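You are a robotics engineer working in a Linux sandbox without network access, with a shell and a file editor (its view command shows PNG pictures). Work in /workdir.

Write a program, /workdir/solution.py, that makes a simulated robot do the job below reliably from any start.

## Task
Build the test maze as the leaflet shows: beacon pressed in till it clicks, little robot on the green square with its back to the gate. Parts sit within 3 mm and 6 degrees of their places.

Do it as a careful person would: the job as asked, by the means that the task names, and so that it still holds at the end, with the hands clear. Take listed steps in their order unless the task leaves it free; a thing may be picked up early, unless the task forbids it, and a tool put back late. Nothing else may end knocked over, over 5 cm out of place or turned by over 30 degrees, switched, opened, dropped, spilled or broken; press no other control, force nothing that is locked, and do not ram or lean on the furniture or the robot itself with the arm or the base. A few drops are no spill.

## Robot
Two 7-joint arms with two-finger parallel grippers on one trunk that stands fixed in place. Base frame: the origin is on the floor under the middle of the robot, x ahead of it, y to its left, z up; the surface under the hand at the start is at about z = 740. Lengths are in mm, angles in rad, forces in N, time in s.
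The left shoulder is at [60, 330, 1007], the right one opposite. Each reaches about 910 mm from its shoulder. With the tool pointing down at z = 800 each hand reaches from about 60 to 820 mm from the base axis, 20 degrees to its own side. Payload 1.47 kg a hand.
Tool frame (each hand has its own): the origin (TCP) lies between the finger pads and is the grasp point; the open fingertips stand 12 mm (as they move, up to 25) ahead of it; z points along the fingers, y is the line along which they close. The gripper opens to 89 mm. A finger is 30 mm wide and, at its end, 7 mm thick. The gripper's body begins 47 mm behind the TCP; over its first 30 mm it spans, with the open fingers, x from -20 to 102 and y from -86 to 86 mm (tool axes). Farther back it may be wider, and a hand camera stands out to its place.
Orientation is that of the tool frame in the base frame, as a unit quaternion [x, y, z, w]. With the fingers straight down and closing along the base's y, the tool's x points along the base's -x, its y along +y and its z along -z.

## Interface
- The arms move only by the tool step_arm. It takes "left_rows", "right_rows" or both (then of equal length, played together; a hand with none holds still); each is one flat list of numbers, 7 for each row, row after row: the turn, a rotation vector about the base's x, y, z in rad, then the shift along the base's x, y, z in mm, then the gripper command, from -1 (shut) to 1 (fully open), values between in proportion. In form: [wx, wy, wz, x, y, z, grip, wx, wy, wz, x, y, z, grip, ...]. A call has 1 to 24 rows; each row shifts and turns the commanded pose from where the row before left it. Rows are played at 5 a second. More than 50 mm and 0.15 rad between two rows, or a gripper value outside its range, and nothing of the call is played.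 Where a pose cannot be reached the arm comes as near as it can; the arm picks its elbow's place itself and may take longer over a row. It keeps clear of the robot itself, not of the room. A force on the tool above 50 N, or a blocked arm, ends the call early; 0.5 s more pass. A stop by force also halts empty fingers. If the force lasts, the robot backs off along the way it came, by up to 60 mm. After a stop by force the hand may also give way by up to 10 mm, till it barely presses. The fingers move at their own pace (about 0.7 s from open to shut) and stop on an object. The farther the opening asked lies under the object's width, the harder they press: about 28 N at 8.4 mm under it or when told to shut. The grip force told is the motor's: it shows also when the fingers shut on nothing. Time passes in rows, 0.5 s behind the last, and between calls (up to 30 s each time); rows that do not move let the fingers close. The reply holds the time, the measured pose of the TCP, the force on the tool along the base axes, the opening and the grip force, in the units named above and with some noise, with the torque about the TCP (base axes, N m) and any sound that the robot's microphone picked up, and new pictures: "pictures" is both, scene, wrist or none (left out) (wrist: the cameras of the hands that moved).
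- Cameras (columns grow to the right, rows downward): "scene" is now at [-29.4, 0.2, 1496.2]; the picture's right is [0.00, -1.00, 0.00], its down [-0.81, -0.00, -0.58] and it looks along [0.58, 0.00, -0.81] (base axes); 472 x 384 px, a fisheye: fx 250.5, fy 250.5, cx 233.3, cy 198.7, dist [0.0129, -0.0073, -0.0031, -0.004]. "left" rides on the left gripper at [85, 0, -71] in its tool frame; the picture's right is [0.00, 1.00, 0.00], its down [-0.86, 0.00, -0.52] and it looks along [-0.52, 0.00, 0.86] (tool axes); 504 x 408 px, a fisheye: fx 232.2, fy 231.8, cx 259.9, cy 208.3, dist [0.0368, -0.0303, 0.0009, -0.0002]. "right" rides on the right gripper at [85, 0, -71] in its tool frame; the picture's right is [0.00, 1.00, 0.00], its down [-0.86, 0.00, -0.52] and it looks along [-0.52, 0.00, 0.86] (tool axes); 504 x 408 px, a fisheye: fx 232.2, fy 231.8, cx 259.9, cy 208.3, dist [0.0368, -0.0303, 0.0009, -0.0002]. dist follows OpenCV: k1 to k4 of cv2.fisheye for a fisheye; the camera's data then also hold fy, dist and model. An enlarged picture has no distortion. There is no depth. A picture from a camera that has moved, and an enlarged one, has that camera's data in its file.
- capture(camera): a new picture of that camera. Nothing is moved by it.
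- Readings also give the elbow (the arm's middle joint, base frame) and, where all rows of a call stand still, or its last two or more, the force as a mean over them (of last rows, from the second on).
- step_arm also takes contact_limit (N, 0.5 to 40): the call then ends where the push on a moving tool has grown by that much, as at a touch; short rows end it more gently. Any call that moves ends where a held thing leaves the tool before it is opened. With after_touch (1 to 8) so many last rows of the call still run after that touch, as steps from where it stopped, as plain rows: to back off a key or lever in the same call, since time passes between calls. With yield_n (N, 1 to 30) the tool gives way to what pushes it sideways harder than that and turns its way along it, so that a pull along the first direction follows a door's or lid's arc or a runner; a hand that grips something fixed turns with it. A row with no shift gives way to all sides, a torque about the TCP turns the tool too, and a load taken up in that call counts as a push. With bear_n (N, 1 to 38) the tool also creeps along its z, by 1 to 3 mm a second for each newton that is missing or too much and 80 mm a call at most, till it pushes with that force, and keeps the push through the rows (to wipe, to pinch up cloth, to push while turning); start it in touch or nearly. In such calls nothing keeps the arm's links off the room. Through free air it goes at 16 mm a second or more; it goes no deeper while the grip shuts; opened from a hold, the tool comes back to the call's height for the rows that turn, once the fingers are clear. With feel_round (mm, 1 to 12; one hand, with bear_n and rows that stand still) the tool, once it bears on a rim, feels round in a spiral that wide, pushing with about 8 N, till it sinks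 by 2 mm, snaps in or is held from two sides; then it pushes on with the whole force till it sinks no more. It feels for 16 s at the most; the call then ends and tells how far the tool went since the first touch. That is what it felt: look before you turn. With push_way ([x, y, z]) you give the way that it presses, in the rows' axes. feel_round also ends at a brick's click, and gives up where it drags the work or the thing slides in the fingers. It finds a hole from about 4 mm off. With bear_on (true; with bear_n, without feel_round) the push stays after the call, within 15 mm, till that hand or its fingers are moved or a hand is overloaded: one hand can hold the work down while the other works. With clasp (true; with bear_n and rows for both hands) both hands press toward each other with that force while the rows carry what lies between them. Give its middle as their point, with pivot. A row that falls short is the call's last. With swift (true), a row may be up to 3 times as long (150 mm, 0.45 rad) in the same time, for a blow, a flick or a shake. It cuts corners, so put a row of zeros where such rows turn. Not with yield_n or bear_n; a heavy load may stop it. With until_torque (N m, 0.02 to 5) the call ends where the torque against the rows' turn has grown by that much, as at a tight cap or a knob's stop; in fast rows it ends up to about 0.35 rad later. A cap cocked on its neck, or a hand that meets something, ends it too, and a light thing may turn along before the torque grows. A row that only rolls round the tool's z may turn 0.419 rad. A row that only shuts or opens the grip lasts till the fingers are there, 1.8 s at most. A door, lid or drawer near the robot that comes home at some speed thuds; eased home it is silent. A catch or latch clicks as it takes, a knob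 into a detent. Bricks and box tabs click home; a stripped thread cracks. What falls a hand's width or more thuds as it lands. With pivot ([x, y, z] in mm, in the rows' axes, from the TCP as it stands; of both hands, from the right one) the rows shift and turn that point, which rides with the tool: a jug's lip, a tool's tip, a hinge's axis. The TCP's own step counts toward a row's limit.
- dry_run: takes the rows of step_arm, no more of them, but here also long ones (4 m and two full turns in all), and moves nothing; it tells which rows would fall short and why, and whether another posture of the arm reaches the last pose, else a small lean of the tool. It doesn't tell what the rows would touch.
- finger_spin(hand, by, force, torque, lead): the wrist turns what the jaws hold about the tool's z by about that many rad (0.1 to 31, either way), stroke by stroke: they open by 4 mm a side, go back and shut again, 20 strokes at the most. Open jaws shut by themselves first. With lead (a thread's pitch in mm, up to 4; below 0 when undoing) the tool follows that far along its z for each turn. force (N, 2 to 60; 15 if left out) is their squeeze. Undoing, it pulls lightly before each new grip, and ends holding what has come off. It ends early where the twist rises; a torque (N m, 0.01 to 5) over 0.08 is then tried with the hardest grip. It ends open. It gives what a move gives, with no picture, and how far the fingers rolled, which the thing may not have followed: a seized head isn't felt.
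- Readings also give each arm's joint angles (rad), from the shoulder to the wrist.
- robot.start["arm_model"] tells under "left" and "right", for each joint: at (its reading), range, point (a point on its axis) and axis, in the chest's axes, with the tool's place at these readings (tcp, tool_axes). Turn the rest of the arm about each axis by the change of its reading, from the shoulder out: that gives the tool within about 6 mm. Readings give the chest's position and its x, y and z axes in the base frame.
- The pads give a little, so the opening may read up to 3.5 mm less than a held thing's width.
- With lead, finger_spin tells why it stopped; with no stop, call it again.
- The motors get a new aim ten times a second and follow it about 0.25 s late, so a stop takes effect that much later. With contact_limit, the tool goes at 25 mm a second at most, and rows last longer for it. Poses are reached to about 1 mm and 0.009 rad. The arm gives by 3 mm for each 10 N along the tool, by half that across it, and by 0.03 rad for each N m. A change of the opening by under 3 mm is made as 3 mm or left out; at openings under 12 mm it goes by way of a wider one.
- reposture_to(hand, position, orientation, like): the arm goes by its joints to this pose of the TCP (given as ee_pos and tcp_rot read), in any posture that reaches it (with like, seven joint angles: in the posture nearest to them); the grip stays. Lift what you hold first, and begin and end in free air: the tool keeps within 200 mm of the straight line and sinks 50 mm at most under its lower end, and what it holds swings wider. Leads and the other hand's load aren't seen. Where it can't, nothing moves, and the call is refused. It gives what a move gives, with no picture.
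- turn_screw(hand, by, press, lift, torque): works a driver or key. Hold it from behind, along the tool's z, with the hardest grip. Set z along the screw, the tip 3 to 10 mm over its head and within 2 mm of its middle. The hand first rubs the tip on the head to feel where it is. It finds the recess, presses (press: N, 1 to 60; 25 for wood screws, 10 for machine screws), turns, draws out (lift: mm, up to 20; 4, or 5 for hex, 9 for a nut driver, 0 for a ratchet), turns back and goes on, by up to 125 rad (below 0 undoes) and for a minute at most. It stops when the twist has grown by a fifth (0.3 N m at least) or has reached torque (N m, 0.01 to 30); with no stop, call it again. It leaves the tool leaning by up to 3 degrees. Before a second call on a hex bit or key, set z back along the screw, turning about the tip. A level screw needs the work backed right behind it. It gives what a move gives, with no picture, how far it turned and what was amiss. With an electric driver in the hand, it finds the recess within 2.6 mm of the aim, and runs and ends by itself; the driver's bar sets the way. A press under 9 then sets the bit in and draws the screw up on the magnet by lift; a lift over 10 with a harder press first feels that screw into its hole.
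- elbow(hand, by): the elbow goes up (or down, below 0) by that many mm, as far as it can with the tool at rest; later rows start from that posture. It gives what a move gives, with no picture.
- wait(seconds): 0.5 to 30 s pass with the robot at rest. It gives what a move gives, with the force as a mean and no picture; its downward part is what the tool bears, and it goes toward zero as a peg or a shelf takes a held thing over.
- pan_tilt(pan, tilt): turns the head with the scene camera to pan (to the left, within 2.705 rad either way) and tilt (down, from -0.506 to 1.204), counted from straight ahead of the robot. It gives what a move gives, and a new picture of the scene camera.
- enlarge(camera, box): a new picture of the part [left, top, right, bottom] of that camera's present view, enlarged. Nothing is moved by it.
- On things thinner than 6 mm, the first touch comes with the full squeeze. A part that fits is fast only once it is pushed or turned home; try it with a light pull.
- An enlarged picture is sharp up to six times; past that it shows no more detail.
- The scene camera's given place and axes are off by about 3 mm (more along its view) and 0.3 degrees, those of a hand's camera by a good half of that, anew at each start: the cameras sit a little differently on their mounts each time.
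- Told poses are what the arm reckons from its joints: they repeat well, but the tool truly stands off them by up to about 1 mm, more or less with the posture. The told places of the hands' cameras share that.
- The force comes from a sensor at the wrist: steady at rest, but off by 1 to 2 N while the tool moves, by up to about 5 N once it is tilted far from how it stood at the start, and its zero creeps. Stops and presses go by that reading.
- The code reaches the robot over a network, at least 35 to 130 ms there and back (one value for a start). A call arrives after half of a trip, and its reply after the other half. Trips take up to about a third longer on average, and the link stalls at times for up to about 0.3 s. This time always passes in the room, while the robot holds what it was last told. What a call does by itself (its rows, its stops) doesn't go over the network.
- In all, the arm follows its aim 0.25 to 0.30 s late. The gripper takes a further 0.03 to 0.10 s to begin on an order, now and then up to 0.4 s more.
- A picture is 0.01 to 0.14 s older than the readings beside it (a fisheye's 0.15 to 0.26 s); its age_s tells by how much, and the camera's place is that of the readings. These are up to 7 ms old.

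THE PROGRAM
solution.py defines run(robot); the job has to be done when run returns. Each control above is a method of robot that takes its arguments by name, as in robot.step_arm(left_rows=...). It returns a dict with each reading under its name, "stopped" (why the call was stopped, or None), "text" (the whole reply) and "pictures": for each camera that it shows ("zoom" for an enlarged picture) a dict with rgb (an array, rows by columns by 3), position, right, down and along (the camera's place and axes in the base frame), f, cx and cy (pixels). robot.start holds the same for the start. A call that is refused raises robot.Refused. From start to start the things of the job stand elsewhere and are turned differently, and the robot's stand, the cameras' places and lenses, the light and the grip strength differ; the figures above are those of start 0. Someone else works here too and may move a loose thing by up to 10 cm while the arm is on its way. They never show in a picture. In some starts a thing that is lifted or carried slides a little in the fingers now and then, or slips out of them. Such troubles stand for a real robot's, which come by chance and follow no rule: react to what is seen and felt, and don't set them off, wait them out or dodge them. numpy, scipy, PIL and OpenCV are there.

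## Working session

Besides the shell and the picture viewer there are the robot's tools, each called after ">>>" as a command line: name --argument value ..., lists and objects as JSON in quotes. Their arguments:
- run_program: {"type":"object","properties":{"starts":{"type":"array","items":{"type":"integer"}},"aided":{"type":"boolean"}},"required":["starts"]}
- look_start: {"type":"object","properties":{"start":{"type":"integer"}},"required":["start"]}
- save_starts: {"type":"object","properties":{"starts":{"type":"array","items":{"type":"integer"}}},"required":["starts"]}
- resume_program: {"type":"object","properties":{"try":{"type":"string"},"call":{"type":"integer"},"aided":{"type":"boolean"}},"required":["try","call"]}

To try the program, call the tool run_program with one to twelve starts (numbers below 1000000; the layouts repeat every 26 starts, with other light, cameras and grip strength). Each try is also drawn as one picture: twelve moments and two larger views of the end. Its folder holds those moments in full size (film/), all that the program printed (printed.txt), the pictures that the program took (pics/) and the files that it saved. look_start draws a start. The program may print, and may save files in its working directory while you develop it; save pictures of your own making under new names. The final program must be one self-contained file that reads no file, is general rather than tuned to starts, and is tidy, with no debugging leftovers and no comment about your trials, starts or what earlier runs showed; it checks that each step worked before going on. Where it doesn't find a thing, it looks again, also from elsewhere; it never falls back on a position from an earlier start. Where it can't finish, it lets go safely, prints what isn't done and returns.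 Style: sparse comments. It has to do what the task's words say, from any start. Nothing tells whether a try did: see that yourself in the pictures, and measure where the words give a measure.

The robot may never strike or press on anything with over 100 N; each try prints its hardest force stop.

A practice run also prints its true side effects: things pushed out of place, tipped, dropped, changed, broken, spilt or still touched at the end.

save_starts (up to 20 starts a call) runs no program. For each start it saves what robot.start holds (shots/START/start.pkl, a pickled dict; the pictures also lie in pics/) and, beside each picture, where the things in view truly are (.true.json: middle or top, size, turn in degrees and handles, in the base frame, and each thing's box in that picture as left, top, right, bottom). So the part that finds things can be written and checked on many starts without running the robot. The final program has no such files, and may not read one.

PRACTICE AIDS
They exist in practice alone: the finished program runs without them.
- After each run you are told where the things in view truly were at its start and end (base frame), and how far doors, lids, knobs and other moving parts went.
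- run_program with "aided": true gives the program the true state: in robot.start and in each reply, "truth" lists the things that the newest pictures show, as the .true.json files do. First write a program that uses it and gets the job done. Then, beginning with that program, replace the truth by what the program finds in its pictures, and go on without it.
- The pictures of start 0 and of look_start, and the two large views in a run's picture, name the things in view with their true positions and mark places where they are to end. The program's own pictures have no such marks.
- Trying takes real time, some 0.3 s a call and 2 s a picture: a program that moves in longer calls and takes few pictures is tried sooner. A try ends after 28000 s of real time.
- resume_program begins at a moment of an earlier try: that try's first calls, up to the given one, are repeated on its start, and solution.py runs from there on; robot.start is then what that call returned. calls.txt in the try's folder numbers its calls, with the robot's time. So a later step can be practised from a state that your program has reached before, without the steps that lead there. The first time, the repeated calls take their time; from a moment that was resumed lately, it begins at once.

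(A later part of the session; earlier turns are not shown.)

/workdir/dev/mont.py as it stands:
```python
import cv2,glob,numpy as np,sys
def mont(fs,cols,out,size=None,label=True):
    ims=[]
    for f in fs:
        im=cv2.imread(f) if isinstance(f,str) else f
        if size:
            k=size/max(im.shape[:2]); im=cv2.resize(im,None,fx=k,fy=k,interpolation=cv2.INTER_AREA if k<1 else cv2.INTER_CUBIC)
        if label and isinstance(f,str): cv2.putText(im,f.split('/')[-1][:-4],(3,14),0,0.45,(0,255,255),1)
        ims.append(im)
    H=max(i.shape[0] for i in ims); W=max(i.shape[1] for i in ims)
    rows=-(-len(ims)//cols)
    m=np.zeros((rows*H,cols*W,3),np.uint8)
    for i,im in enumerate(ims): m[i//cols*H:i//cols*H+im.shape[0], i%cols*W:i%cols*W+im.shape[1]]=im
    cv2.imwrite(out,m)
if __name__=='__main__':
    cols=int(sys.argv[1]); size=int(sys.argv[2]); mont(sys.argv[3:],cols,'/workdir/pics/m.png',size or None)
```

```bash
cd /workdir && sed -n 300,540p src/70_job.py; cat dev/debug.py dev/wrap.py dev/mk.sh dev/ed.py
```

```text
            if short > 3:
                raise Trouble(f'the fingers met something at the {part}')
            if short > 0.1:
                rig.step(hand, way_up(tool))
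            offset = (inverse(tool) @ rig.tool(hand))[:3, 3]
            rig.grip(hand, max(move.width - 10, 0))
            log('  grip', rig.width(hand), rig.force(hand))
            if not move.width - 4 < rig.width(hand) < move.width + 2:
                raise Trouble(f'the grasp of the {part} failed')
        except Trouble:
            part.misses.append(tool)
            rig.grip(hand, move.width + 2 * gap)
            raise
        self.scene.parts.remove(part)
        self.load = move
        move.grasp = move.grasp @ frame(offset * (1, 0, 1))
        self.rise(hand, 6)
        return True

    def come_near(self, hand, tool):
        """Lowers the open hand toward a pose as far as it stays well clear of everything."""
        boxes, halves = hand_boxes(FULL_OPEN)
        swept = [np.concatenate(pair) for pair in zip((boxes, halves), boxes_of((span(16), span(45), (-50, 25))))]
        up = way_up(tool)
        poses = shifted(tool, up * np.arange(10, (self.rig.aims[hand] - tool)[2, 3], 5)[:, None] / up[2])
        free = clearance(poses[:, None] @ swept[0], swept[1], self.scene.things(), 10, 110 * up) > 7
        if free.any() and self.descend(hand, poses[free.argmax()]) > 1:
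            raise Trouble('the hand met something')

    def aim(self):
        """Holds the load just over its place, by what the hand's camera shows of both. Gives the tool's last pose."""
        move = self.load
        for _ in range(5):
            place = self.scene.board.pose @ move.goal
            wide = self.rig.look(move.hand, around(place[:3, 3] + 15 * Z, 130, 20))
            board = self.board_in([wide, self.measure_load()])
            if board is None:
                raise Trouble('the board does not show well')
            keep('aim', [wide], None, [Thing('board', board)] + self.held())
            self.scene.move_board(board)
            seated = board @ move.goal @ move.grasp
            if not np.isfinite(self.planner.room(seated[None], move.width, self.scene.things(), RELEASE_GAPS)[1][0]):
                raise Trouble(f'the {move.kind} sits badly in the hand')
            pose = shifted(seated, (ENTRY[move.kind] + 4) * Z)
            near = apart(pose, self.rig.aims[move.hand]) < 3
            log(' aim', (pose - self.rig.aims[move.hand])[:3, 3], np.degrees(difference(pose, self.rig.aims[move.hand])[1]))
            if near:
                self.settle(move.hand, pose)
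                return seated
            if (pose - self.rig.aims[move.hand])[2, 3] > 0:
                self.settle(move.hand, pose, pace=5)
            elif self.descend(move.hand, pose) > 1:
                self.rig.step(move.hand, 10 * Z, rest=1)
        raise Trouble(f'the {move.kind} could not be held over its place')

    def insert(self):
        """Lowers the load into its place, and tries anew where it catches."""
        move, rig = self.load, self.rig
        for attempt in range(4):
            seated, limit = self.aim(), min(PUSH[move.kind] * (1 + attempt / 3), 38)
            rig.heard, depth = '', (rig.aims[move.hand] - seated)[2, 3] + 2 + limit / 3
            if attempt > 1:
                rig.step(move.hand, RNG.uniform(-0.8, 0.8, 3) * (1, 1, 0))
            stopped = rig.step(move.hand, -depth * Z, pace=2, contact_limit=limit)
            self.check_load()
            short = (rig.tool(move.hand) - seated)[2, 3]
            log(' seat', attempt, (rig.tool(move.hand) - seated)[:3, 3], rig.force(move.hand), bool(stopped), 'click' in rig.heard)
            if move.kind == 'beacon':
                self.clicked = 'click' in rig.heard
            if short < 2 or (move.kind == 'beacon' and short < 6):
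                return
            rig.step(move.hand, (ENTRY[move.kind] + 4 - short) * Z, pace=4, rest=1)
            self.check_load()
        raise Trouble(f'the {move.kind} does not go in')

    def let_go(self):
        """Opens the fingers as far as there is room, and rises. Gives the part as it was left."""
        move, part, rig = self.load, self.held()[0], self.rig
        (gap,), _ = self.planner.room(rig.tool(move.hand)[None], move.width, self.scene.things(), RELEASE_GAPS)
        self.load = None
        rig.grip(move.hand, move.width + 2 * max(gap, RELEASE_GAPS[-1][0]))
        log('  release', gap, rig.width(move.hand))
        self.scene.parts.append(part)
        self.rise(move.hand, 8)
        rig.open(move.hand)
        return part

    def check_place(self, hand, part, goal):
        """Notes a part as placed if the hand's camera shows it there."""
        place = self.scene.board.pose @ goal
        wide = self.rig.look(hand, around(place[:3, 3] + 15 * Z, 130, 20))
        close = self.rig.look(hand, around(part.middle, part.shape.radius + 15, part.shape.radius))
        board = self.board_in([wide, close])
        if board is not None:
            self.scene.move_board(board)
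        place, others = self.scene.board.pose @ goal, self.scene.things(part)
        close.mark(others + close.hand, 1.0)
        matcher = Matcher([close], part.middle, part.shape.radius + 15, 0.4).choose(part.shape, 250, place, others)
        pose = matcher.climb(part.shape, place, (0.7, 0.7, 1.5, 1, 1, 1))
        part.pose, share = refine(part.shape, pose, [close], others, place, (1, 1, 2, 2, 2, 3), reach=1.0)
        off, turned = misfit(part.kind, part.pose, place)
        log(' placed', (part.pose - place)[:3, 3], np.degrees(difference(part.pose, place)[1]), '%.2f' % share)
        keep('placed', [close], None, [part], [Thing(part.kind, place)], self.scene)
        if share > 0.5 and off < 2 and turned < 4:
            part.goal, part.pose = goal, place
        else:
            self.scene.update(wide, part.middle, 90)

    def set_down(self):
        """Lowers the load onto the table."""
        move = self.load
        self.measure_load()
        tool = move.target @ move.grasp
        if self.descend(move.hand, shifted(tool, 6 * Z)) > 1:
            raise Trouble(f'the {move.kind} met something')
        self.measure_load()
        self.descend(move.hand, shifted(move.target @ move.grasp, -4 * Z), 3, 1)

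    def put(self):
        move, hand = self.load, self.load.hand
        self.carry(move.target @ move.grasp)
        if move.goal is None:
            self.set_down()
            self.inspect(hand, self.let_go().middle, 90)
        else:
            self.insert()
            self.check_place(hand, self.let_go(), move.goal)

    def unload(self):
        self.rise(self.load.hand)
        self.load = self.planner.unloading(self.load, self.held()[0].pose, self.scene.things())
        self.put()

    def press_beacon(self, beacon):
        """Presses on the beacon's top with the shut fingers."""
        top = apply(beacon.pose, 62.2 * Z[None])[0]
        tools = pointing_down(top + fingertip(0) * Z, np.arange(0, 360, 30))
        hand = min(HANDS, key=lambda h: self.planner.reach(h, tools, self.scene.things())[1].min())
        tool = tools[self.planner.reach(hand, tools, self.scene.things())[1].argmin()]
        self.travel(hand, self.planner.hover(hand, tool, 0))
        self.rig.grip(hand, 0)
        self.descend(hand, shifted(tool, 8 * Z))
        self.rig.heard = ''
        self.rig.step(hand, -24 * Z, pace=1.5, contact_limit=38)
        log(' press', (self.rig.tool(hand) - tool)[:3, 3], 'click' in self.rig.heard)
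        self.clicked = 'click' in self.rig.heard
        self.rise(hand)

    # ------------------------------------------------------------ the order of work

    def open_places(self, step):
        kind, goals = step
        done = [part.goal for part in self.scene.parts if part.kind == kind and part.goal is not None]
        return [goal for goal in goals if not any(norm((goal - other)[:3, 3]) < 2 for other in done)]

    def aside(self, part):
        others = self.scene.things(part)
        picks, rests = self.planner.picks(part, others), STANDING[part.kind] + LYING[part.kind]
        return self.planner.set_asides(part.kind, picks, others, rests)[:1]

    def choose(self, step):
        """The part to move next for a step, and how."""
        scene, kind = self.scene, step[0]
        strays = [part for part in scene.loose() if scene.on_board(part)]
        for part in strays:
            moves = self.aside(part) if part.kind != kind else []
            if moves:
                return part, moves
        parts = sorted(scene.loose(kind), key=lambda part: -part.middle[1])
        for group in ([part for part in parts if part in strays], parts):
            plans = []
            for stops, part in itertools.product((0, 2), group):
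                others, rank = scene.things(part), parts.index(part)
                places = [scene.board.pose @ goal for goal in self.open_places(step)]
                free = part_clearance(kind, np.array(places), [p for p in scene.loose() if p is not part], sweep=80 * Z) > 2
                places = list(itertools.compress(places, free))
                if places:
                    moves, cost = self.planner.route(part, places[min(rank, len(places) - 1)], others, stops)
                    if moves:
                        moves[-1].goal = inverse(scene.board.pose) @ moves[-1].target
                        plans.append((cost + 3 * (rank >= len(places)), part, moves))
                        if plans[-1][0] < GOOD_MOVE + stops * EXTRA_MOVE:
                            break
            if plans:
                return min(plans, key=lambda plan: plan[0])[1:]
        for part in sorted(scene.loose(), key=lambda p: min([norm(p.middle - q.middle) for q in parts if q is not p] + [999])):
            if any(0 < norm(part.middle - other.middle) < 110 for other in parts):
                moves = self.aside(part)
                if moves:
                    return part, moves
        raise Trouble(f'no way was found to bring a {kind}')

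    def advance(self):
        """Does the next thing that is due. Says whether there was any."""
        if self.load:
            self.unload()
            return True
        step = next((step for step in self.steps if self.open_places(step)), None)
        beacons = [part for part in self.scene.parts if part.kind == 'beacon' and part.goal is not None]
        if beacons and not self.clicked:
            self.press_beacon(beacons[0])
            self.clicked = True
            return True
        if step is None:
            return False
        if self.scene.lacking() and (self.lost_at is not None or not self.scene.loose(step[0])):
            self.search()
        part, moves = self.choose(step)
        log('MOVE', part, [(m.hand, int(m.width), round(float(m.cost), 1)) for m in moves], self.rig.now['clock'])
        if self.take(part, moves[0]):
            self.lost_at = None
            self.put()
        return True

    def build(self):
        self.survey(self.find_board())
        troubles = 0
        for _ in range(MOST_MOVES):
            try:
                if troubles > MOST_TROUBLES or not self.advance():
                    break
            except Trouble as trouble:
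                print(f'{str(trouble).capitalize()}.')
                troubles += 1


def run(robot):
    job = Job(robot)
    job.build()
    for hand in HANDS:
        job.park(hand)


np.set_printoptions(precision=2, suppress=True, linewidth=200)
KEPT = []
MOST_TROUBLES = 8
import builtins
def log(*a):
    with open('debug.txt', 'a') as f: builtins.print(*a, file=f)
def print(*a):
    log('!!', *a); builtins.print(*a)
_look = Rig.look
def _tagged(self, camera, points):
    view = _look(self, camera, points)
    view.tag = (CALLS[0], camera, self.gains[camera].copy(), self.tool(camera) if camera in HANDS else None, self.width(camera) if camera in HANDS else None)
    return view
Rig.look = _tagged
CALLS = [0]
def keep(name, views, scene=None, extra=(), before=(), world=None):
    things = (scene.things() if scene else []) + list(extra)
    flat = lambda ts: [(t.kind, t.pose, t.goal) for t in ts]
    KEPT.append(dict(name=name, views=[(getattr(v, 'tag', None), v.pose, v.focal, v.centre) for v in views], extra=flat(extra), before=flat(before),
                     world=flat((world or scene).things()) if (world or scene) else None, call=CALLS[0]))
    for j, view in enumerate(views):
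        im = np.clip(view.image ** 0.7 * 255, 0, 255).astype(np.uint8)[:, :, ::-1].copy()
        for t in things:
            e = t.shape.edges[outline(t.shape.edges, apply(inverse(t.pose), view.eye[None]))[0]]
            e = e[in_sight(t.shape, t.pose, e[:, :3], view, [o for o in things if o is not t])]
            for u, v in view.project(apply(t.pose, e[:, :3])):
                cv2.circle(im, (int(round(u * 8)), int(round(v * 8))), 6, (0, 255, 0), -1, cv2.LINE_AA, 3)
        cv2.imwrite('k%03d_%s%s.jpg' % (len(KEPT), name, j or ''), im)
    log('   [k%03d %s c%d]' % (len(KEPT), name, CALLS[0]))


_run = run
def run(robot):
    import pickle, time
    calls = []
    class Logged:
        start = robot.start
        Refused = robot.Refused
        def __getattr__(self, name):
            def f(**kw):
                CALLS[0] = len(calls)
                try:
                    r = getattr(robot, name)(**kw)
                except robot.Refused as e:
                    calls.append((name, kw, str(e))); raise
                calls.append((name, kw, slim(r)))
                for line in r['text'].split('\n'):
                    if name != 'enlarge' and 'every row' not in line and not line.startswith(('clock', 'left', 'right', 'chest', 'head')) and 'as was asked' not in line:
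                        log('      >>', line[:150])
                return r
            return f
    def slim(r):
        r = dict(r)
        r['pictures'] = {c: {k: v for k, v in p.items() if k != 'rgb'} for c, p in (r.get('pictures') or {}).items()}
        return r
    calls.append(('start', {}, slim(robot.start)))
    t = time.time(); c = time.process_time()
    try:
        _run(Logged())
    finally:
        pickle.dump(calls, open('log.pkl', 'wb'))
        pickle.dump(KEPT, open('kept.pkl', 'wb'))
        print('real %.0f cpu %.0f calls %d clock %.0f' % (time.time() - t, time.process_time() - c, len(calls), [l[2] for l in calls if isinstance(l[2], dict) and 'clock' in l[2]][-1]['clock']))
#!/bin/sh
cd /workdir && cat src/*.py dev/debug.py $1 dev/wrap.py > solution.py && python3 -m pyflakes solution.py 2>/dev/null | head; python3 -c "import ast;ast.parse(open('/workdir/solution.py').read())"
def sub(p,*pairs):
    p='/workdir/src/'+p if not p.startswith('/') else p
    s=open(p).read()
    for a,b in pairs:
        assert s.count(a)==1,(p,a,s.count(a))
        s=s.replace(a,b)
    open(p,'w').write(s)
def between(p,a,b,new):
    p='/workdir/src/'+p if not p.startswith('/') else p
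    s=open(p).read(); i=s.index(a); j=s.index(b,i) if b else len(s)
    open(p,'w').write(s[:i]+new+s[j:])
```

```bash
cd /workdir && cat dev/lib.py dev/hand2.py dev/hand1.py dev/plan1.py dev/detect.py; ls runs | tail -40; ls start0/pics shots | head -60
```

```text
import glob,sys,json,pickle,time,os
sys.path.insert(0,'/workdir/dev')
exec(''.join(open(f).read() for f in sorted(glob.glob('/workdir/src/*.py'))))
from mont import mont
np.set_printoptions(precision=2,suppress=True,linewidth=170)
def loadpic(f):
    d=json.load(open(f[:-4]+'.json'))
    d={k:(np.array(v) if isinstance(v,list) else v) for k,v in d.items()}
    d['rgb']=cv2.imread(f)[:,:,::-1].copy()
    return d
def asview(p,gain=(1.12,1,0.95)):
    R=Rotation.from_matrix(np.array([p['right'],p['down'],p['along']]).T).as_matrix()
    return View((p['rgb']/255*np.array(gain)).astype(np.float32),frame(p['position'],R),p['f'],(p['cx'],p['cy']))
def draw(view,things,k=1,gamma=0.8,others=(),col=(0,255,0)):
    im=np.clip(view.image**gamma*255,0,255).astype(np.uint8)[:,:,::-1]
    im=cv2.resize(im,None,fx=k,fy=k,interpolation=cv2.INTER_CUBIC if k>1 else cv2.INTER_AREA).copy()
    for t in things:
        e=t.shape.edges[outline(t.shape.edges,apply(inverse(t.pose),view.eye[None]))[0]]
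        e=e[in_sight(t.shape,t.pose,e[:,:3],view,others)]
        for u,v in (view.project(apply(t.pose,e[:,:3]))+0.5)*k-0.5:
            cv2.circle(im,(int(round(u*8)),int(round(v*8))),8 if k>=1.5 else 4,col,-1,cv2.LINE_AA,3)
    return im
def truthpose(t):
    kind={'maze post':'post','maze wall':'wall','green gate':'gate','little robot':'robot'}.get(t['name'],t['name'])
    return kind,np.array(t['centre']),t['yaw'],t['tilt']
class Replay:
    """Plays a logged run back; raises StopIteration-like error at divergence."""
    class Refused(Exception): pass
    class Diverged(BaseException): pass
    def __init__(s,d,strict=True):
        s.d=d; s.log=pickle.load(open(d+'/log.pkl','rb')); s.i=0; s.strict=strict
        nums=sorted({int(os.path.basename(f).split('_')[0]) for f in glob.glob(d+'/pics/*.png')})
        s.num=dict(zip([i for i,l in enumerate(s.log) if isinstance(l[2],dict) and l[2]['pictures']],nums))
        s.start=s.reply(0)
    def reply(s,i):
        r=s.log[i][2]
        if isinstance(r,str): raise s.Refused(r)
        r=dict(r); r['pictures']={c:dict(p,rgb=cv2.imread(f'{s.d}/pics/{s.num[i]:03d}_{c}.png')[:,:,::-1].copy()) for c,p in r['pictures'].items()}
        return r
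    def __getattr__(s,name):
        def f(**kw):
            s.i+=1
            if s.i>=len(s.log) or s.log[s.i][0]!=name: raise s.Diverged(f'call {s.i}: {name}')
            return s.reply(s.i)
        return f
def truth_of(layout):
    out={}
    for f in glob.glob(f'/workdir/shots/{layout}/pics/*.true.json'):
        d=json.load(open(f)); d=d if isinstance(d,list) else d.get('things',d)
        for t in d: out[(t['name'],tuple(t['centre']))]=t
    return list(out.values())
def survey_views(d):
    R=Replay(d); rig=Rig(R); out={'scene':[],'left':[],'right':[]}; done=set()
    while R.i+1<len(R.log):
        name,kw,_=R.log[R.i+1]
        if name=='enlarge':
            cam=kw['camera']
            if cam in HANDS and cam not in done: rig.calibrate(cam); done.add(cam); continue
            out[cam].append(rig.look(cam,np.zeros((1,3))))
        elif name=='pan_tilt': rig.aim_head(0,0)
        else: rig.call(name,**kw)
    s=int(d.split('start')[1])%26
    ph=[t for t in truth_of(s) if 'holder' in t['name']][0]; c=ph['centre']
    B=frame((c[0]+15,c[1]-300,755) if ph['name']=='post holder' else (c[0],c[1]+300,755))
    return out,B,s
SURVEYS=['/workdir/runs/010_start0']+sorted(glob.glob('/workdir/runs/011_*'))
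def stored(s):
    L,B=pickle.load(open(f'/workdir/dev/sv{s}.pkl','rb')); ms=[]
    for im,pose,f,c,valid,hands in L:
        m=View(im.astype(np.float32),pose,f,c,valid.astype(np.float32)); m.hand=[Hand(h,88.8) for h in hands]; ms.append(m)
    return ms,B
PAL=np.array([(200,200,200),(0,0,255),(0,200,0),(0,255,255),(0,128,255),(255,80,0),(30,70,120)],np.float32)
def classes(v):
    e=np.maximum(v.evidence()[...,:DARK],0); return np.clip(e@PAL,0,255).astype(np.uint8)
class Kept:
    def __init__(s,d):
        s.d=d if d.startswith('/') else glob.glob('/workdir/runs/'+d+'*')[0]; s.items=pickle.load(open(s.d+'/kept.pkl','rb')); s.R=Replay(s.d)
    def view(s,k,j=0):
        tag,pose,f,c=s.items[k-1]['views'][j]; call,cam,gain,tool,width=tag
        v=View(s.R.reply(call)['pictures']['zoom']['rgb']*(gain/np.float32(255)),pose,f,c)
        v.hand=[Hand(tool,width)] if tool is not None else []; v.tool=tool; v.width=width
        return v
    def things(s,k,key='world'):
        out=[]
        for kind,pose,goal in s.items[k-1][key] or []:
            t=Thing(kind,pose); t.goal=goal; t.quality=.7; out.append(t)
        return out
    def scene(s,k):
        th=s.things(k); sc=Scene(th[0]); sc.fixtures=[t for t in th if t.kind not in PARTS]; sc.parts=[t for t in th if t.kind in PARTS]
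        return sc
def bgr(v,g=0.8): return np.clip(v.image**g*255,0,255).astype(np.uint8)[:,:,::-1].copy()
def log(*a): pass
def keep(*a,**k): pass
def replay_survey(d):
    """The five survey mosaics of a run, with the job."""
    global keep
    got=[]
    def keep(name,views,*a,**k): got.append(views)
    job=Job(Replay('/workdir/runs/'+d)); job.survey(job.find_board()); return job,got[0]
exec(open('/workdir/dev/hand1.py').read().split("if __name__")[0])
def distinct(poses, count, spacing):
    chosen = []
    while len(poses) and len(chosen) < count:
        chosen.append(poses[0])
        poses = poses[apart(poses, poses[0]) > spacing]
    return chosen
TINT=float(sys.argv[1]); GRAIN=float(sys.argv[2]); N=int(sys.argv[3])
def in_hand(kind, prior, view, tool):
    shape, axes = SHAPES[kind], tool[:3, :3]
    middle = apply(prior, shape.middle[None])[0]
    matcher = Matcher([view], middle, shape.radius + 20, GRAIN).choose(shape, 200, prior)
    matcher.samples=[(s,a*TINT,e,l) for s,a,e,l in matcher.samples]
    steps = RNG.standard_normal((6000, 6)) * (4, 0, 4, 0, 0.14, 0) * RNG.uniform(0.3, 1.5, (6000, 1))
    poses = matcher.best(nudged(prior, steps @ np.kron(np.eye(2), axes).T, middle))
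    fits = []
    for start in [prior] + distinct(poses[:300], N, 3):
        if start is not prior: start = matcher.climb(shape, start, (1, 0, 1, 0, 2, 0), 3, 100, axes)
        pose, share = refine(shape, start, [view], [], start, (1.5, 0.5, 1.5, 0.5, 2, 0.5), axes, reach=1.0)
        fits.append((share - 0.004 * apart(pose, prior), pose))
    return max(fits, key=lambda f: f[0])
rng=np.random.default_rng(1); res={}; ims=[]
C=list(cases(['019_start0','019_start1','019_start3']))
for n,(d,k,v,kind,prior,K) in enumerate(C):
    if (d[-1],k) in (('0',177),('0',178)) or (d[-1]=='3' and k>50) or (n%2 and kind in('post','wall')): continue
    ax=v.tool[:3,:3]; sh=SHAPES[kind]; mid=apply(prior,sh.middle[None])[0]; t=time.time()
    q0,ref=in_hand(kind,prior,v,v.tool); t=time.time()-t
    def err(a,b):
        ends=np.array([(0,0,-10),(0,0,50)] if kind in('post','beacon') else [(30,0,0),(-30,0,0)],float)
        return norm(apply(a,ends)-apply(b,ends)).max()
    out=[]
    for j in range(2):
        st=rng.uniform(-1,1,6)*(6,0,6,0,.17,0)
        p=nudged(prior,st@np.kron(np.eye(2),ax).T,mid)
        q,pose=in_hand(kind,p,v,v.tool); out.append(err(pose,ref))
    res.setdefault(kind,[]).append([err(ref,prior),q0]+out)
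for kind,r in res.items():
    r=np.array(r); print(kind,len(r),'nominal',np.percentile(r[:,0],[50,90,100]),'q',np.percentile(r[:,1],[0,10,50]),'perturbed',np.percentile(r[:,2:],[50,75,90,100]),'t %.1f'%t)
exec(open('/workdir/dev/lib.py').read())
def cases(runs):
    for d in runs:
        K=Kept(d); first=None
        for k,it in enumerate(K.items,1):
            if it['name']=='inspect': first=None
            if it['name']=='load':
                v=K.view(k); b=K.things(k,'before')[0]
                if first is None: first=inverse(v.tool)@b.pose
                yield d,k,v,b.kind,v.tool@first,K
if __name__=='__main__':
    ims=[]
    for d,k,v,kind,prior,K in cases(['019_start0','019_start1','019_start3']):
        ax=v.tool[:3,:3]; sh=SHAPES[kind]
        pose,share=refine(sh,prior,[v],[],prior,(1.5,.7,1.5,.7,2,.7),ax,reach=1.0)
        s,t=difference(pose,prior)
        print(d[-1],k,kind,s@ax,np.degrees(t@ax),'%.2f'%share)
        if share<.7:
            im=draw(v,[Thing(kind,pose)],k=1,gamma=.6); cv2.putText(im,f'{d[-1]} {k} {share:.2f}',(5,30),0,1,(0,255,255),2); ims.append(im)
    print(len(ims)); mont(ims[:24],6,'/workdir/pics/m.png',320)
exec(open('/workdir/dev/lib.py').read())
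start=pickle.load(open('/workdir/shots/0/start.pkl','rb'))
arms={h:Arm(h,start) for h in HANDS}
def pointing_down(position, yaw, tilt=0): return frame(position) @ turn(Z, yaw) @ turn(Y, 180 + tilt)
parked={h:arms[h].postures(pointing_down((230,480*arms[h].side,1120),90*arms[h].side)[None])[0][0] for h in HANDS}
WALLS=[((0,1),(1,1)),((2,0),(2,1)),((2,1),(2,2)),((1,2),(2,2)),((1,2),(1,3)),((2,3),(2,4))]
def load(s):
    th=[Thing(k,p) for k,p in pickle.load(open(f'/workdir/dev/scene{s}.pkl','rb'))]
    sc=Scene(th[0]); sc.fixtures=[t for t in th if t.kind not in PARTS]; sc.parts=[t for t in th if t.kind in PARTS and t.middle[0]<950]
    return sc
def tilt_of(T): return int(round(np.degrees(np.arccos(-T[2,2]))*np.sign(T[2,0]+1e-6)))
if __name__=='__main__':
  for s in map(int,sys.argv[1:]):
    sc=load(s); pl=Planner(arms,sc,parked); B=sc.board.pose
    goals=[('post',frame(node(*n))) for n in sorted(HOLES,key=lambda n:n[1])]+[('beacon',frame(SOCKET))]+[('wall',slot(*l)) for l in WALLS]+[('robot',frame(START)),('gate',slot(*GATEWAY))]
    print('layout',s)
    for kind,g in goals:
        loose=sorted([p for p in sc.parts if p.kind==kind and p.goal is None],key=lambda p:-p.middle[1])
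        if not loose: print('  no',kind); continue
        p=loose[0]; t=time.time()
        mv,c=pl.route(p,B@g,sc.things(p))
        pose=p.pose; d=[]
        for m in mv:
            d.append('%s w%d %d>%d c%.1f'%(m.hand[0],m.width,tilt_of(pose@m.grasp),tilt_of(m.target@m.grasp),m.cost)); pose=m.target
        print('  %-26s lean %3d t %4.1f'%(p,lean(p.pose),time.time()-t),' | '.join(d) or 'NONE',flush=True)
        p.pose=B@g; p.goal=1
exec(open('/workdir/dev/lib.py').read())
for s in map(int,sys.argv[1:]):
    ms,B=stored(s); t=time.time()
    sc=Scene(Thing('board',B)); sc.find_edges(ms[0]); sc.find_fixtures(ms); t1=time.time()-t
    sc.discover(ms)
    print(s,'t %.1f %.1f'%(t1,time.time()-t),sc.limits[1],[(f.kind[:4],*(f.pose[:2,3]-B[:2,3]).round().tolist(),round(float(heading(f.pose)),1)) for f in sc.fixtures[1:]])
    left=list(sc.parts); errs=[]
    for tr in truth_of(s):
        kind,c,yaw,tilt=truthpose(tr)
        if kind not in PARTS: continue
        near=[p for p in left if p.kind==kind and norm(p.middle-c)<15]
        if not near: print('   MISSING',kind,c,yaw,tilt); continue
        p=min(near,key=lambda p:norm(p.middle-c)); left.remove(p)
        e=p.middle-c; dl=lean(p.pose)-tilt
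        errs.append(e)
        if norm(e)>3 or abs(dl)>3 or p.quality<.5: print('   off',kind,c,e.round(1),'lean',lean(p.pose).round(1),tilt,'q %.2f s %.2f'%(p.quality,p.share))
    for p in left: print('   EXTRA',p,lean(p.pose).round(),'q %.2f s %.2f'%(p.quality,p.share))
    pickle.dump([(t.kind,t.pose) for t in sc.things()],open(f'/workdir/dev/scene{s}.pkl','wb'))
    if len(sys.argv)==2:
        cv2.imwrite('/workdir/pics/a.png',draw(ms[0],sc.things()))
        cv2.imwrite('/workdir/pics/b.png',np.hstack([draw(m,sc.things()) for m in ms[1:]]))
005_start0
006_start0
007_start10
007_start2
007_start4
007_start5
007_start6
007_start8
008_start0
008_start1
008_start3
008_start7
008_start9
009_start0
010_start0
011_start27
011_start28
011_start29
011_start30
011_start31
011_start32
011_start33
011_start34
011_start35
011_start36
011_start37
011_start38
012_start0
013_start0
014_start0
015_start0
016_start0
017_start0
018_start0
019_start0
019_start1
019_start3
020_start0
021_start0
022_start0
shots:
0
1
10
11
12
2
3
4
5
6
7
8
9

start0/pics:
000_left.json
000_left.png
000_right.json
000_right.png
000_scene.json
000_scene.png
```

View /workdir/start0/pics/000_scene.png

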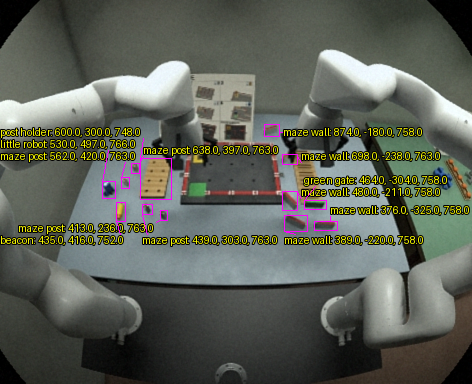

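```bash
cd /workdir && ls runs/019_start0 | grep -v '^k[0-9]' ; ls runs/ pics | head -80; sed -n 1,80p runs/019_start0/debug.txt; du -sh runs; df -h /workdir | tail -1
```

```text
calls.txt
debug.txt
film
film.png
kept.pkl
log.pkl
pics
printed.txt
solution.py
pics:
a.png
b.png
beacon.png
leaf.png
m.png
m1.png
robot.png

runs/:
002_start1
003_start0
004_start0
005_start0
006_start0
007_start10
007_start2
007_start4
007_start5
007_start6
007_start8
008_start0
008_start1
008_start3
008_start7
008_start9
009_start0
010_start0
011_start27
011_start28
011_start29
011_start30
011_start31
011_start32
011_start33
011_start34
011_start35
011_start36
011_start37
011_start38
012_start0
013_start0
014_start0
015_start0
016_start0
017_start0
018_start0
019_start0
019_start1
019_start3
020_start0
021_start0
022_start0
  board [-4.98 -5.53  7.75] [ 0.2  -0.33  0.19] 0.40
  board [-7.64 -8.42 -1.43] [ 0.16 -0.12  0.09] 0.82
  board [-8.06 -7.7  -2.14] [0.09 0.06 0.05] 0.74
  board [-9.24 -8.01 -1.65] [-0.2  -0.2  -0.05] 0.78
  board [-9.32 -9.   -2.8 ] [-0.31  0.19 -0.  ] 0.73
   [k001 survey c42]
survey [615.81   0.43 753.72] [('robot at [530, 498, 765]', 0, 0.5), ('beacon at [434, 416, 750]', 90, 0.42), ('gate at [469, -303, 757]', 0, 0.39), ('wall at [480, -210, 757]', 0, 0.64), ('wall at [786, -270, 757]', 3, 0.65), ('wall at [698, -231, 762]', 9, 0.62), ('wall at [377, -322, 757]', 2, 0.62), ('wall at [393, -214, 757]', 1, 0.64), ('wall at [642, 180, 790]', 81, 0.37), ('post at [439, 303, 762]', 0, 0.45), ('post at [561, 421, 762]', 0, 0.52), ('post at [749, 249, 762]', 0, 0.5), ('post at [638, 411, 762]', 4, 0.44), ('post at [798, -34, 749]', 91, 0.48), ('post at [913, 351, 764]', 168, 0.61)]
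MOVE post at [561, 421, 762] [('left', 16, 0.2)] 30.6
   [k002 inspect c46]
  seen [ 0.83  0.35 -0.06] [ 0.01 -0.03  0.22] 0.75
  descend False [0.15 0.1  0.23]
   [k003 inspect c49]
  seen [ 0.58 -0.02  0.22] [-0.01 -0.01 -0.24] 0.77
  descend False [-0.33 -0.48 -0.05]
  grip 16.0 [-0.3  0.3  0.2]
  carried None 1.3944198340088212 [ 0.04  0.   -0.04 -0.01  0.02  0.   -0.01]
  load 1.5 [-0.15 -0.01 -0.2 ] [-0.09 -0.19  0.15] 0.82 0.17
   [k004 load c58]
  board [1.03 0.31 0.03] [ 0.1  -0.03  0.1 ] 0.86
   [k005 aim c58]
 aim [  0.91   0.1  -90.58] [ 0.19 -0.22  0.26]
  descend False [ 0.42 -0.47 -1.24]
  load 1.5 [ 0.16 -0.03 -0.16] [ 0.05 -0.06  0.01] 0.94 0.44
   [k006 load c62]
  board [0.   0.24 0.83] [-0.06 -0.12 -0.02] 0.85
   [k007 aim c62]
 aim [-0.22  0.28  0.48] [-0.11 -0.18 -0.02]
 seat 0 [ 0.04 -0.46 -0.12] [-1.5  0.7  0. ] True False
  release 5.0 26.0
  board [-0.26 -0.2  -0.58] [ 0.1   0.17 -0.01] 0.87
 placed [ 0.44 -0.27  0.76] [-0.07  0.2  -0.14] 0.91
   [k008 placed c69]
MOVE post at [638, 398, 762] [('left', 16, 0.2)] 106.1
   [k009 inspect c72]
  seen [-0.4  -0.08  0.01] [ 0.    0.01 -0.19] 0.75
  descend False [ 0.19 -0.05  0.17]
   [k010 inspect c75]
  seen [-0.42 -0.42  0.32] [-0.01  0.01 -0.04] 0.80
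  descend False [ 0.61 -0.43 -0.04]
  grip 16.0 [-0.1  0.5  0.2]
  carried None 0.9156921910027179 [ 0.02 -0.   -0.04 -0.    0.03  0.   -0.02]
  load 1.5 [ 0.26 -0.05 -0.41] [-0.02  0.3   0.08] 0.89 0.14
   [k011 load c84]
  board [ 0.17 -0.3   0.27] [-0.12 -0.14 -0.04] 0.80
   [k012 aim c84]
 aim [  0.06  -0.08 -90.27] [-0.1   0.16  0.04]
  descend False [-0.35  0.04 -1.07]
  load 1.5 [ 0.17  0.01 -0.25] [ 0.   -0.19  0.01] 0.96 0.36
   [k013 load c87]
  board [-0.15  0.06 -0.17] [ 0.    0.14 -0.01] 0.84
   [k014 aim c87]
 aim [-0.34  0.06 -0.52] [ 0.   -0.05  0.  ]
 seat 0 [ 0.19 -0.12  0.34] [-0.6  0.3  1.1] True False
  release 5.0 26.0
  board [0.26 0.2  0.25] [-0.03 -0.18 -0.03] 0.82
 placed [ 0.31 -0.27  0.82] [0.02 0.27 0.12] 0.96
   [k015 placed c94]
MOVE post at [439, 303, 762] [('left', 16, 0.4)] 147.1
   [k016 inspect c97]
  seen [ 0.39  0.1  -0.19] [ 0.01 -0.02 -0.48] 0.71
  descend False [-0.1  -0.26 -0.35]
   [k017 inspect c100]
  seen [0.55 0.01 0.31] [-0.01 -0.03 -0.44] 0.75
  descend False [-0.04 -0.38  0.25]
  grip 16.0 [-0.6  0.   0.5]
  carried None 0.4891591834221619 [-0.03  0.    0.05 -0.   -0.04  0.    0.02]
  load 1.5 [-0.07 -0.    0.24] [-0.    0.12 -0.17] 0.72 0.28
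  load 4 [-0.1  -0.    0.28] [-0.    0.17 -0.17] 0.72 0.28
  load 8 [-3.42 -0.02  2.44] [ 0.08 -1.19 -0.35] 0.71 0.24
   [k018 load c109]
  board [-0.9   0.19 -0.57] [0.04 0.07 0.15] 0.83
   [k019 aim c109]
 aim [ -0.57   0.46 -90.19] [-0.08  0.05 -0.01]
  descend False [0.41 0.82 0.92]
  load 1.5 [ 0.14 -0.03 -0.22] [ 0.   -0.23  0.15] 0.91 0.31
   [k020 load c113]
  board [ 0.09 -0.03  0.18] [ 0.11  0.08 -0.04] 0.78
   [k021 aim c113]
 aim [ 0.18 -0.45 -0.06] [0.34 0.1  0.11]
 seat 0 [ 0.53 -0.03  0.18] [-5.1  3.   8.7] False False
628M	runs
/dev/vda        252G  2.4G   79G   3% /
```

View /workdir/pics/leaf.png

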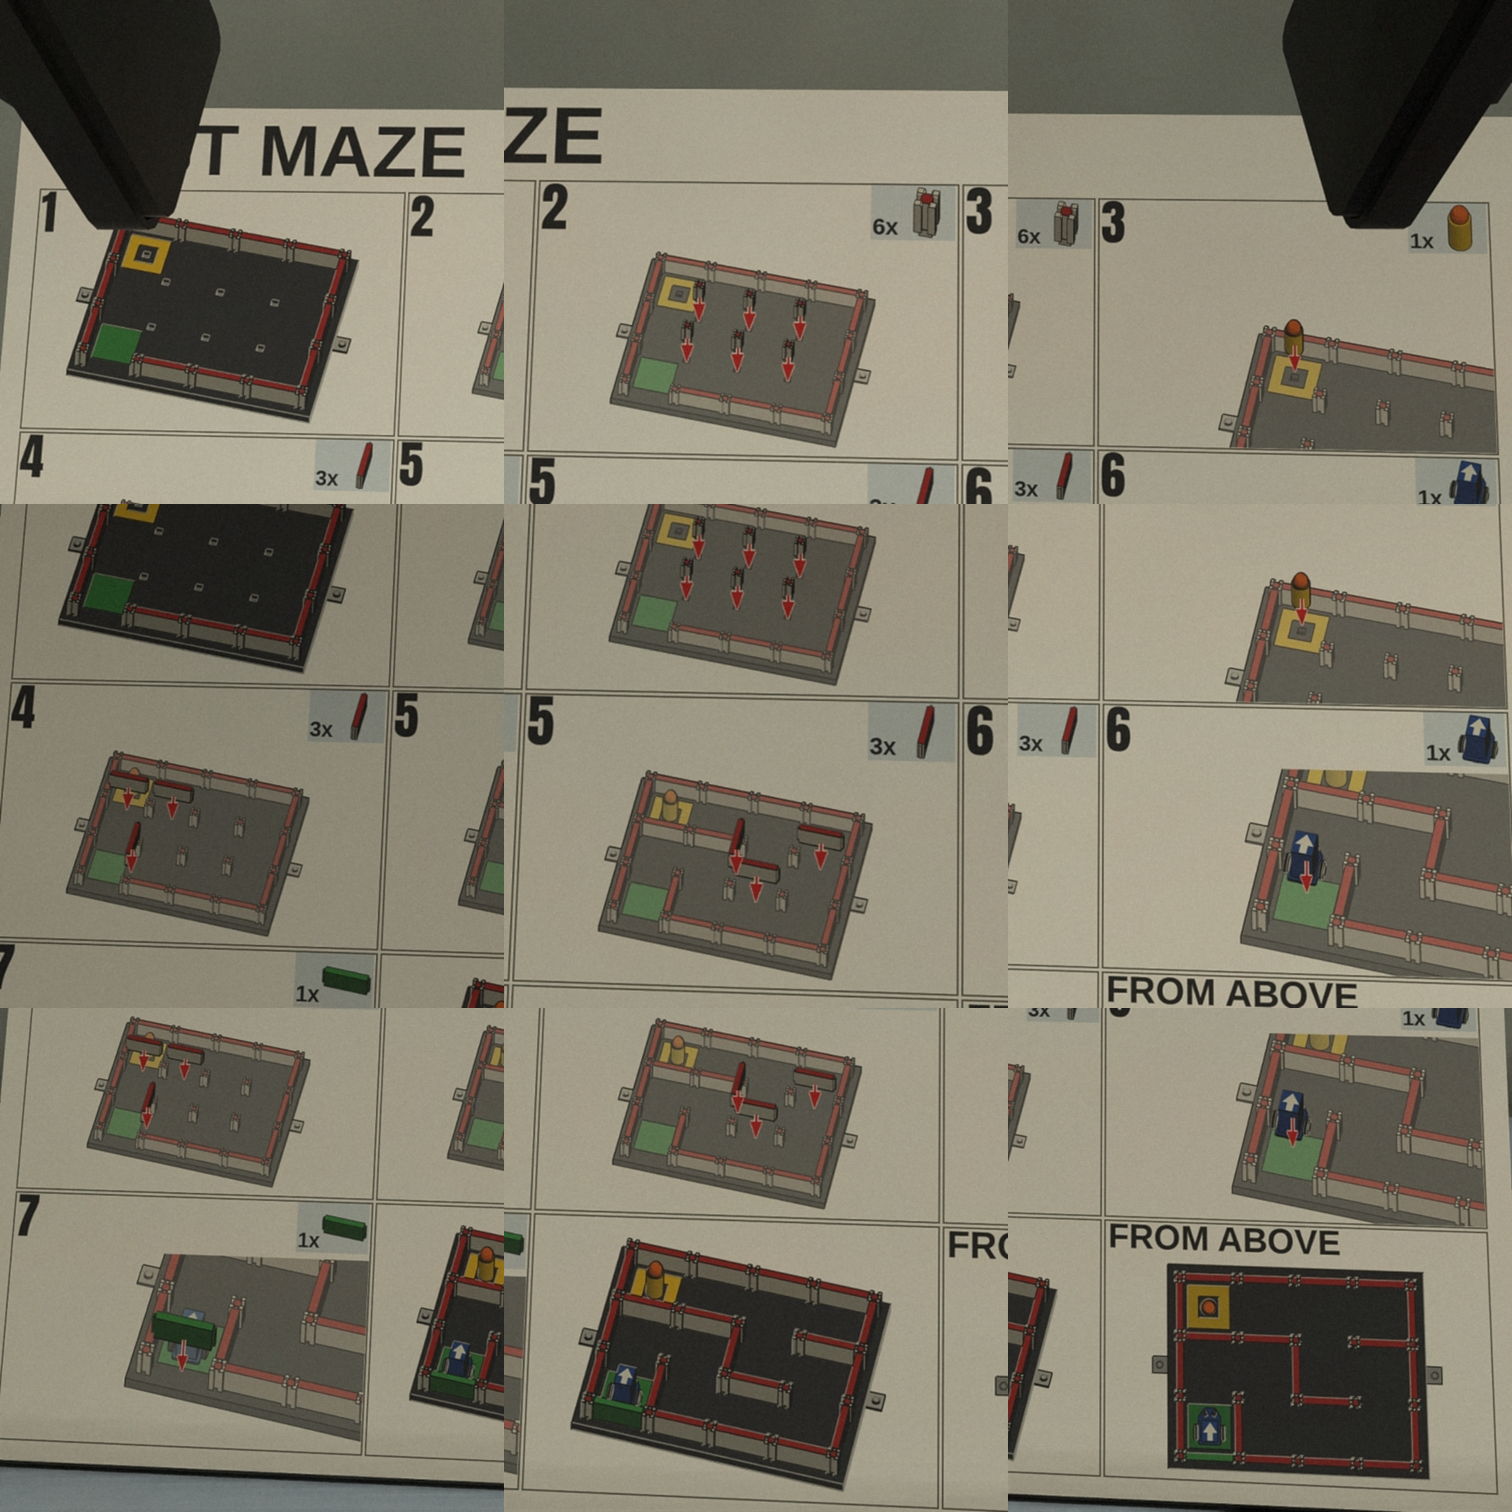

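```bash
cd /workdir && grep -v '^   \[k\|  board\|  descend\|  load\|  seen\|  carried\| aim \|  grip\|  release' runs/019_start0/debug.txt | cut -c1-200 | sed -n 1,200p; cat runs/019_start0/printed.txt
```

```text
survey [615.81   0.43 753.72] [('robot at [530, 498, 765]', 0, 0.5), ('beacon at [434, 416, 750]', 90, 0.42), ('gate at [469, -303, 757]', 0, 0.39), ('wall at [480, -210, 757]', 0, 0.64), ('wall at [7
MOVE post at [561, 421, 762] [('left', 16, 0.2)] 30.6
 seat 0 [ 0.04 -0.46 -0.12] [-1.5  0.7  0. ] True False
 placed [ 0.44 -0.27  0.76] [-0.07  0.2  -0.14] 0.91
MOVE post at [638, 398, 762] [('left', 16, 0.2)] 106.1
 seat 0 [ 0.19 -0.12  0.34] [-0.6  0.3  1.1] True False
 placed [ 0.31 -0.27  0.82] [0.02 0.27 0.12] 0.96
MOVE post at [439, 303, 762] [('left', 16, 0.4)] 147.1
 seat 0 [ 0.53 -0.03  0.18] [-5.1  3.   8.7] False False
 placed [0.43 0.18 0.65] [-0.11  0.04 -0.17] 0.96
MOVE post at [749, 249, 762] [('left', 16, 0.3)] 190.7
MOVE post at [746, 239, 762] [('left', 16, 0.3)] 196.7
 seat 0 [ 0.16 -0.52 -0.  ] [-5.   4.2  9.9] False False
 placed [ 0.32 -0.36  0.94] [-0.03  0.21  0.18] 0.92
MOVE post at [413, 236, 762] [('right', 16, 0.3)] 238.1
 seat 0 [-0.13  0.29  8.39] [-0.7  0.   0.3] True False
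 seat 1 [0.39 0.39 0.41] [-1.  -0.5  1.2] True False
 placed [0.21 0.09 0.77] [-0.07  0.27  0.08] 0.86
MOVE post at [707, 224, 762] [('left', 16, 0.5)] 293.2
 seat 0 [ 0.16 -0.24  0.46] [-4.1  3.1  8.3] False False
 placed [ 0.34 -0.4   0.97] [-0.05  0.09  0.31] 0.94
MOVE beacon at [435, 417, 750] [('left', 24, 1.1), ('right', 24, 2.7)] 340.4
  by joints
MOVE beacon at [355, 3, 750] [('right', 24, 2.8)] 385.2
!! The board does not show well.
MOVE beacon at [600, -447, 750] [('right', 24, 3.0)] 453.3
!! The beacon does not show well in the hand.
MOVE beacon at [450, -447, 750] [('right', 24, 3.0)] 516.1
!! The beacon does not show well in the hand.
MOVE beacon at [450, -450, 774] [('right', 24, 1.9)] 576.6
 seat 0 [3.33 0.69 3.34] [-5.6 -4.  17.3] False False
 placed [ 0.14 -1.84  0.27] [-0.21 -2.48  0.33] 0.10
MOVE beacon at [673, 123, 767] [('right', 24, 7.2)] 620.4
MOVE beacon at [673, 123, 766] [('left', 24, 2.1), ('right', 24, 2.8)] 627.8
  by joints
MOVE beacon at [350, 1, 750] [('right', 24, 3.1)] 679.4
!! The beacon does not show well in the hand.
MOVE beacon at [452, -449, 750] [('right', 24, 2.7)] 748.8
!! The board does not show well.
MOVE beacon at [599, -448, 750] [('right', 24, 3.2)] 807.6
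      >> stopped in row 7 (right hand): the held thing left the tool; the commanded pose is now the measured one
!! The beacon slipped out.
MOVE beacon at [599, -461, 750] [('right', 24, 2.7)] 833.3
MOVE beacon at [600, -462, 750] [('right', 24, 3.0)] 842.8
 seat 0 [ 1.68  0.01 -1.37] [-3.6 -3.7 12.5] False False
 placed [-0.7  -0.02  0.95] [-0.14 -0.73 -0.15] 0.84
      >> heard: snap
 press [ 2.8  -1.21  0.15] False
MOVE wall at [480, -210, 757] [('left', 10, 1.7)] 910.3
 seat 0 [-0.23  0.35  0.08] [-1.6  2.3  7.1] False False
 placed [-0.21 -0.78  1.1 ] [-0.15 -0.34  0.18] 0.96
MOVE wall at [389, -220, 757] [('left', 10, 0.3)] 955.1
 seat 0 [ 0.39 -0.39  1.47] [ 0.1  1.  -0.6] True False
 placed [ 0.91 -0.14  1.43] [ 0.05 -1.11 -0.04] 0.96
MOVE wall at [698, -231, 762] [('right', 10, 0.6)] 997.5
 seat 0 [-0.15 -0.55 36.91] [-0.4 -0.4  1.8] True False
 seat 1 [-0.   -1.17  0.49] [-2.  -1.8  9.8] False False
 placed [ 0.03 -0.94  0.57] [-0.27 -0.01 -0.07] 0.98
MOVE wall at [376, -325, 757] [('right', 10, 1.3)] 1053.7
 seat 0 [ 0.57  0.67 -0.  ] [-1.5 -1.1  9. ] False False
 placed [0.3  0.79 0.44] [0.02 0.7  0.08] 0.97
MOVE wall at [786, -276, 757] [('right', 74, 1.2), ('right', 10, 0.4)] 1104.7
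  by joints
MOVE wall at [350, 151, 757] [('right', 10, 0.4)] 1145.3
 seat 0 [ 0.09 -0.15 37.04] [-0.4  0.1  0.5] True False
 seat 1 [ 2.4  -0.23 37.22] [-0.7  0.   0.9] True False
 seat 2 [ 4.1   0.82 35.69] [-0.9 -0.2  1.4] True False
 seat 3 [ 2.74  1.11 18.04] [-2.7 -0.3  1.9] True False
!! The wall does not go in.
MOVE wall at [374, 157, 757] [('right', 10, 0.4)] 1231.9
 seat 0 [0.36 0.07 0.32] [-0.4  0.   1.2] True False
 placed [ 0.59 -0.1   0.79] [ 0.16 -0.13 -0.2 ] 0.98
MOVE wall at [874, -179, 757] [('right', 74, 2.1), ('right', 10, 0.5)] 1277.0
MOVE wall at [346, 156, 757] [('right', 10, 0.5)] 1324.5
 seat 0 [-0.46  0.11  0.13] [0.8 0.1 1.4] True False
 placed [-0.26  0.41  1.14] [-0.04 -0.38  0.11] 0.98
MOVE robot at [530, 499, 764] [('left', 30, 0.2)] 1368.6
MOVE robot at [536, 495, 772] [('left', 24, 0.7)] 1378.2
MOVE robot at [530, 498, 765] [('left', 30, 0.2)] 1385.5
 seat 0 [ 0.3  -0.18 -0.71] [-0.7  0.1 -1.4] True False
 placed [-0.06  0.08 -0.59] [0.58 0.22 0.59] 0.62
MOVE gate at [462, -306, 783] [('right', 10, 6.7)] 1432.4
MOVE gate at [467, -305, 770] [('left', 10, 5.7)] 1442.0
MOVE gate at [462, -304, 782] [('left', 10, 5.8)] 1453.7
!! The grasp of the gate at [461, -301, 783] failed.
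MOVE gate at [461, -301, 783] [('left', 10, 7.4)] 1471.9
MOVE gate at [457, -304, 752] [('right', 74, 8.1), ('left', 10, 5.1)] 1480.8
MOVE gate at [457, -304, 752] [('right', 74, 9.0), ('right', 10, 5.2)] 1495.8
MOVE gate at [458, -303, 747] [('right', 74, 3.2), ('right', 74, 7.4), ('left', 10, 5.1)] 1505.7
MOVE gate at [462, -304, 751] [('right', 74, 8.2), ('left', 10, 5.0)] 1513.7
MOVE gate at [461, -303, 750] [('right', 74, 4.8), ('right', 10, 5.3)] 1523.2
MOVE gate at [458, -304, 751] [('right', 74, 9.3), ('left', 10, 5.1)] 1534.6
MOVE gate at [458, -304, 748] [('right', 74, 4.0), ('left', 10, 5.5)] 1543.9
MOVE gate at [458, -304, 751] [('right', 74, 9.3), ('left', 10, 5.0)] 1554.3
MOVE gate at [458, -304, 748] [('right', 74, 3.9), ('right', 10, 5.2)] 1563.8
MOVE gate at [398, -425, 757] [('right', 10, 5.2)] 1614.5
 seat 0 [-0.38 -0.11 -0.31] [ 0.8 -0.6  2.5] True False
 placed [-0.17 -1.06 -0.82] [-0.76 -0.45 -0.06] 0.99
!! real 1285 cpu 218 calls 966 clock 1663
The board does not show well.
The beacon does not show well in the hand.
The beacon does not show well in the hand.
The beacon does not show well in the hand.
The board does not show well.
The beacon slipped out.
The wall does not go in.
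The grasp of the gate at [461, -301, 783] failed.
real 1285 cpu 218 calls 966 clock 1663
```

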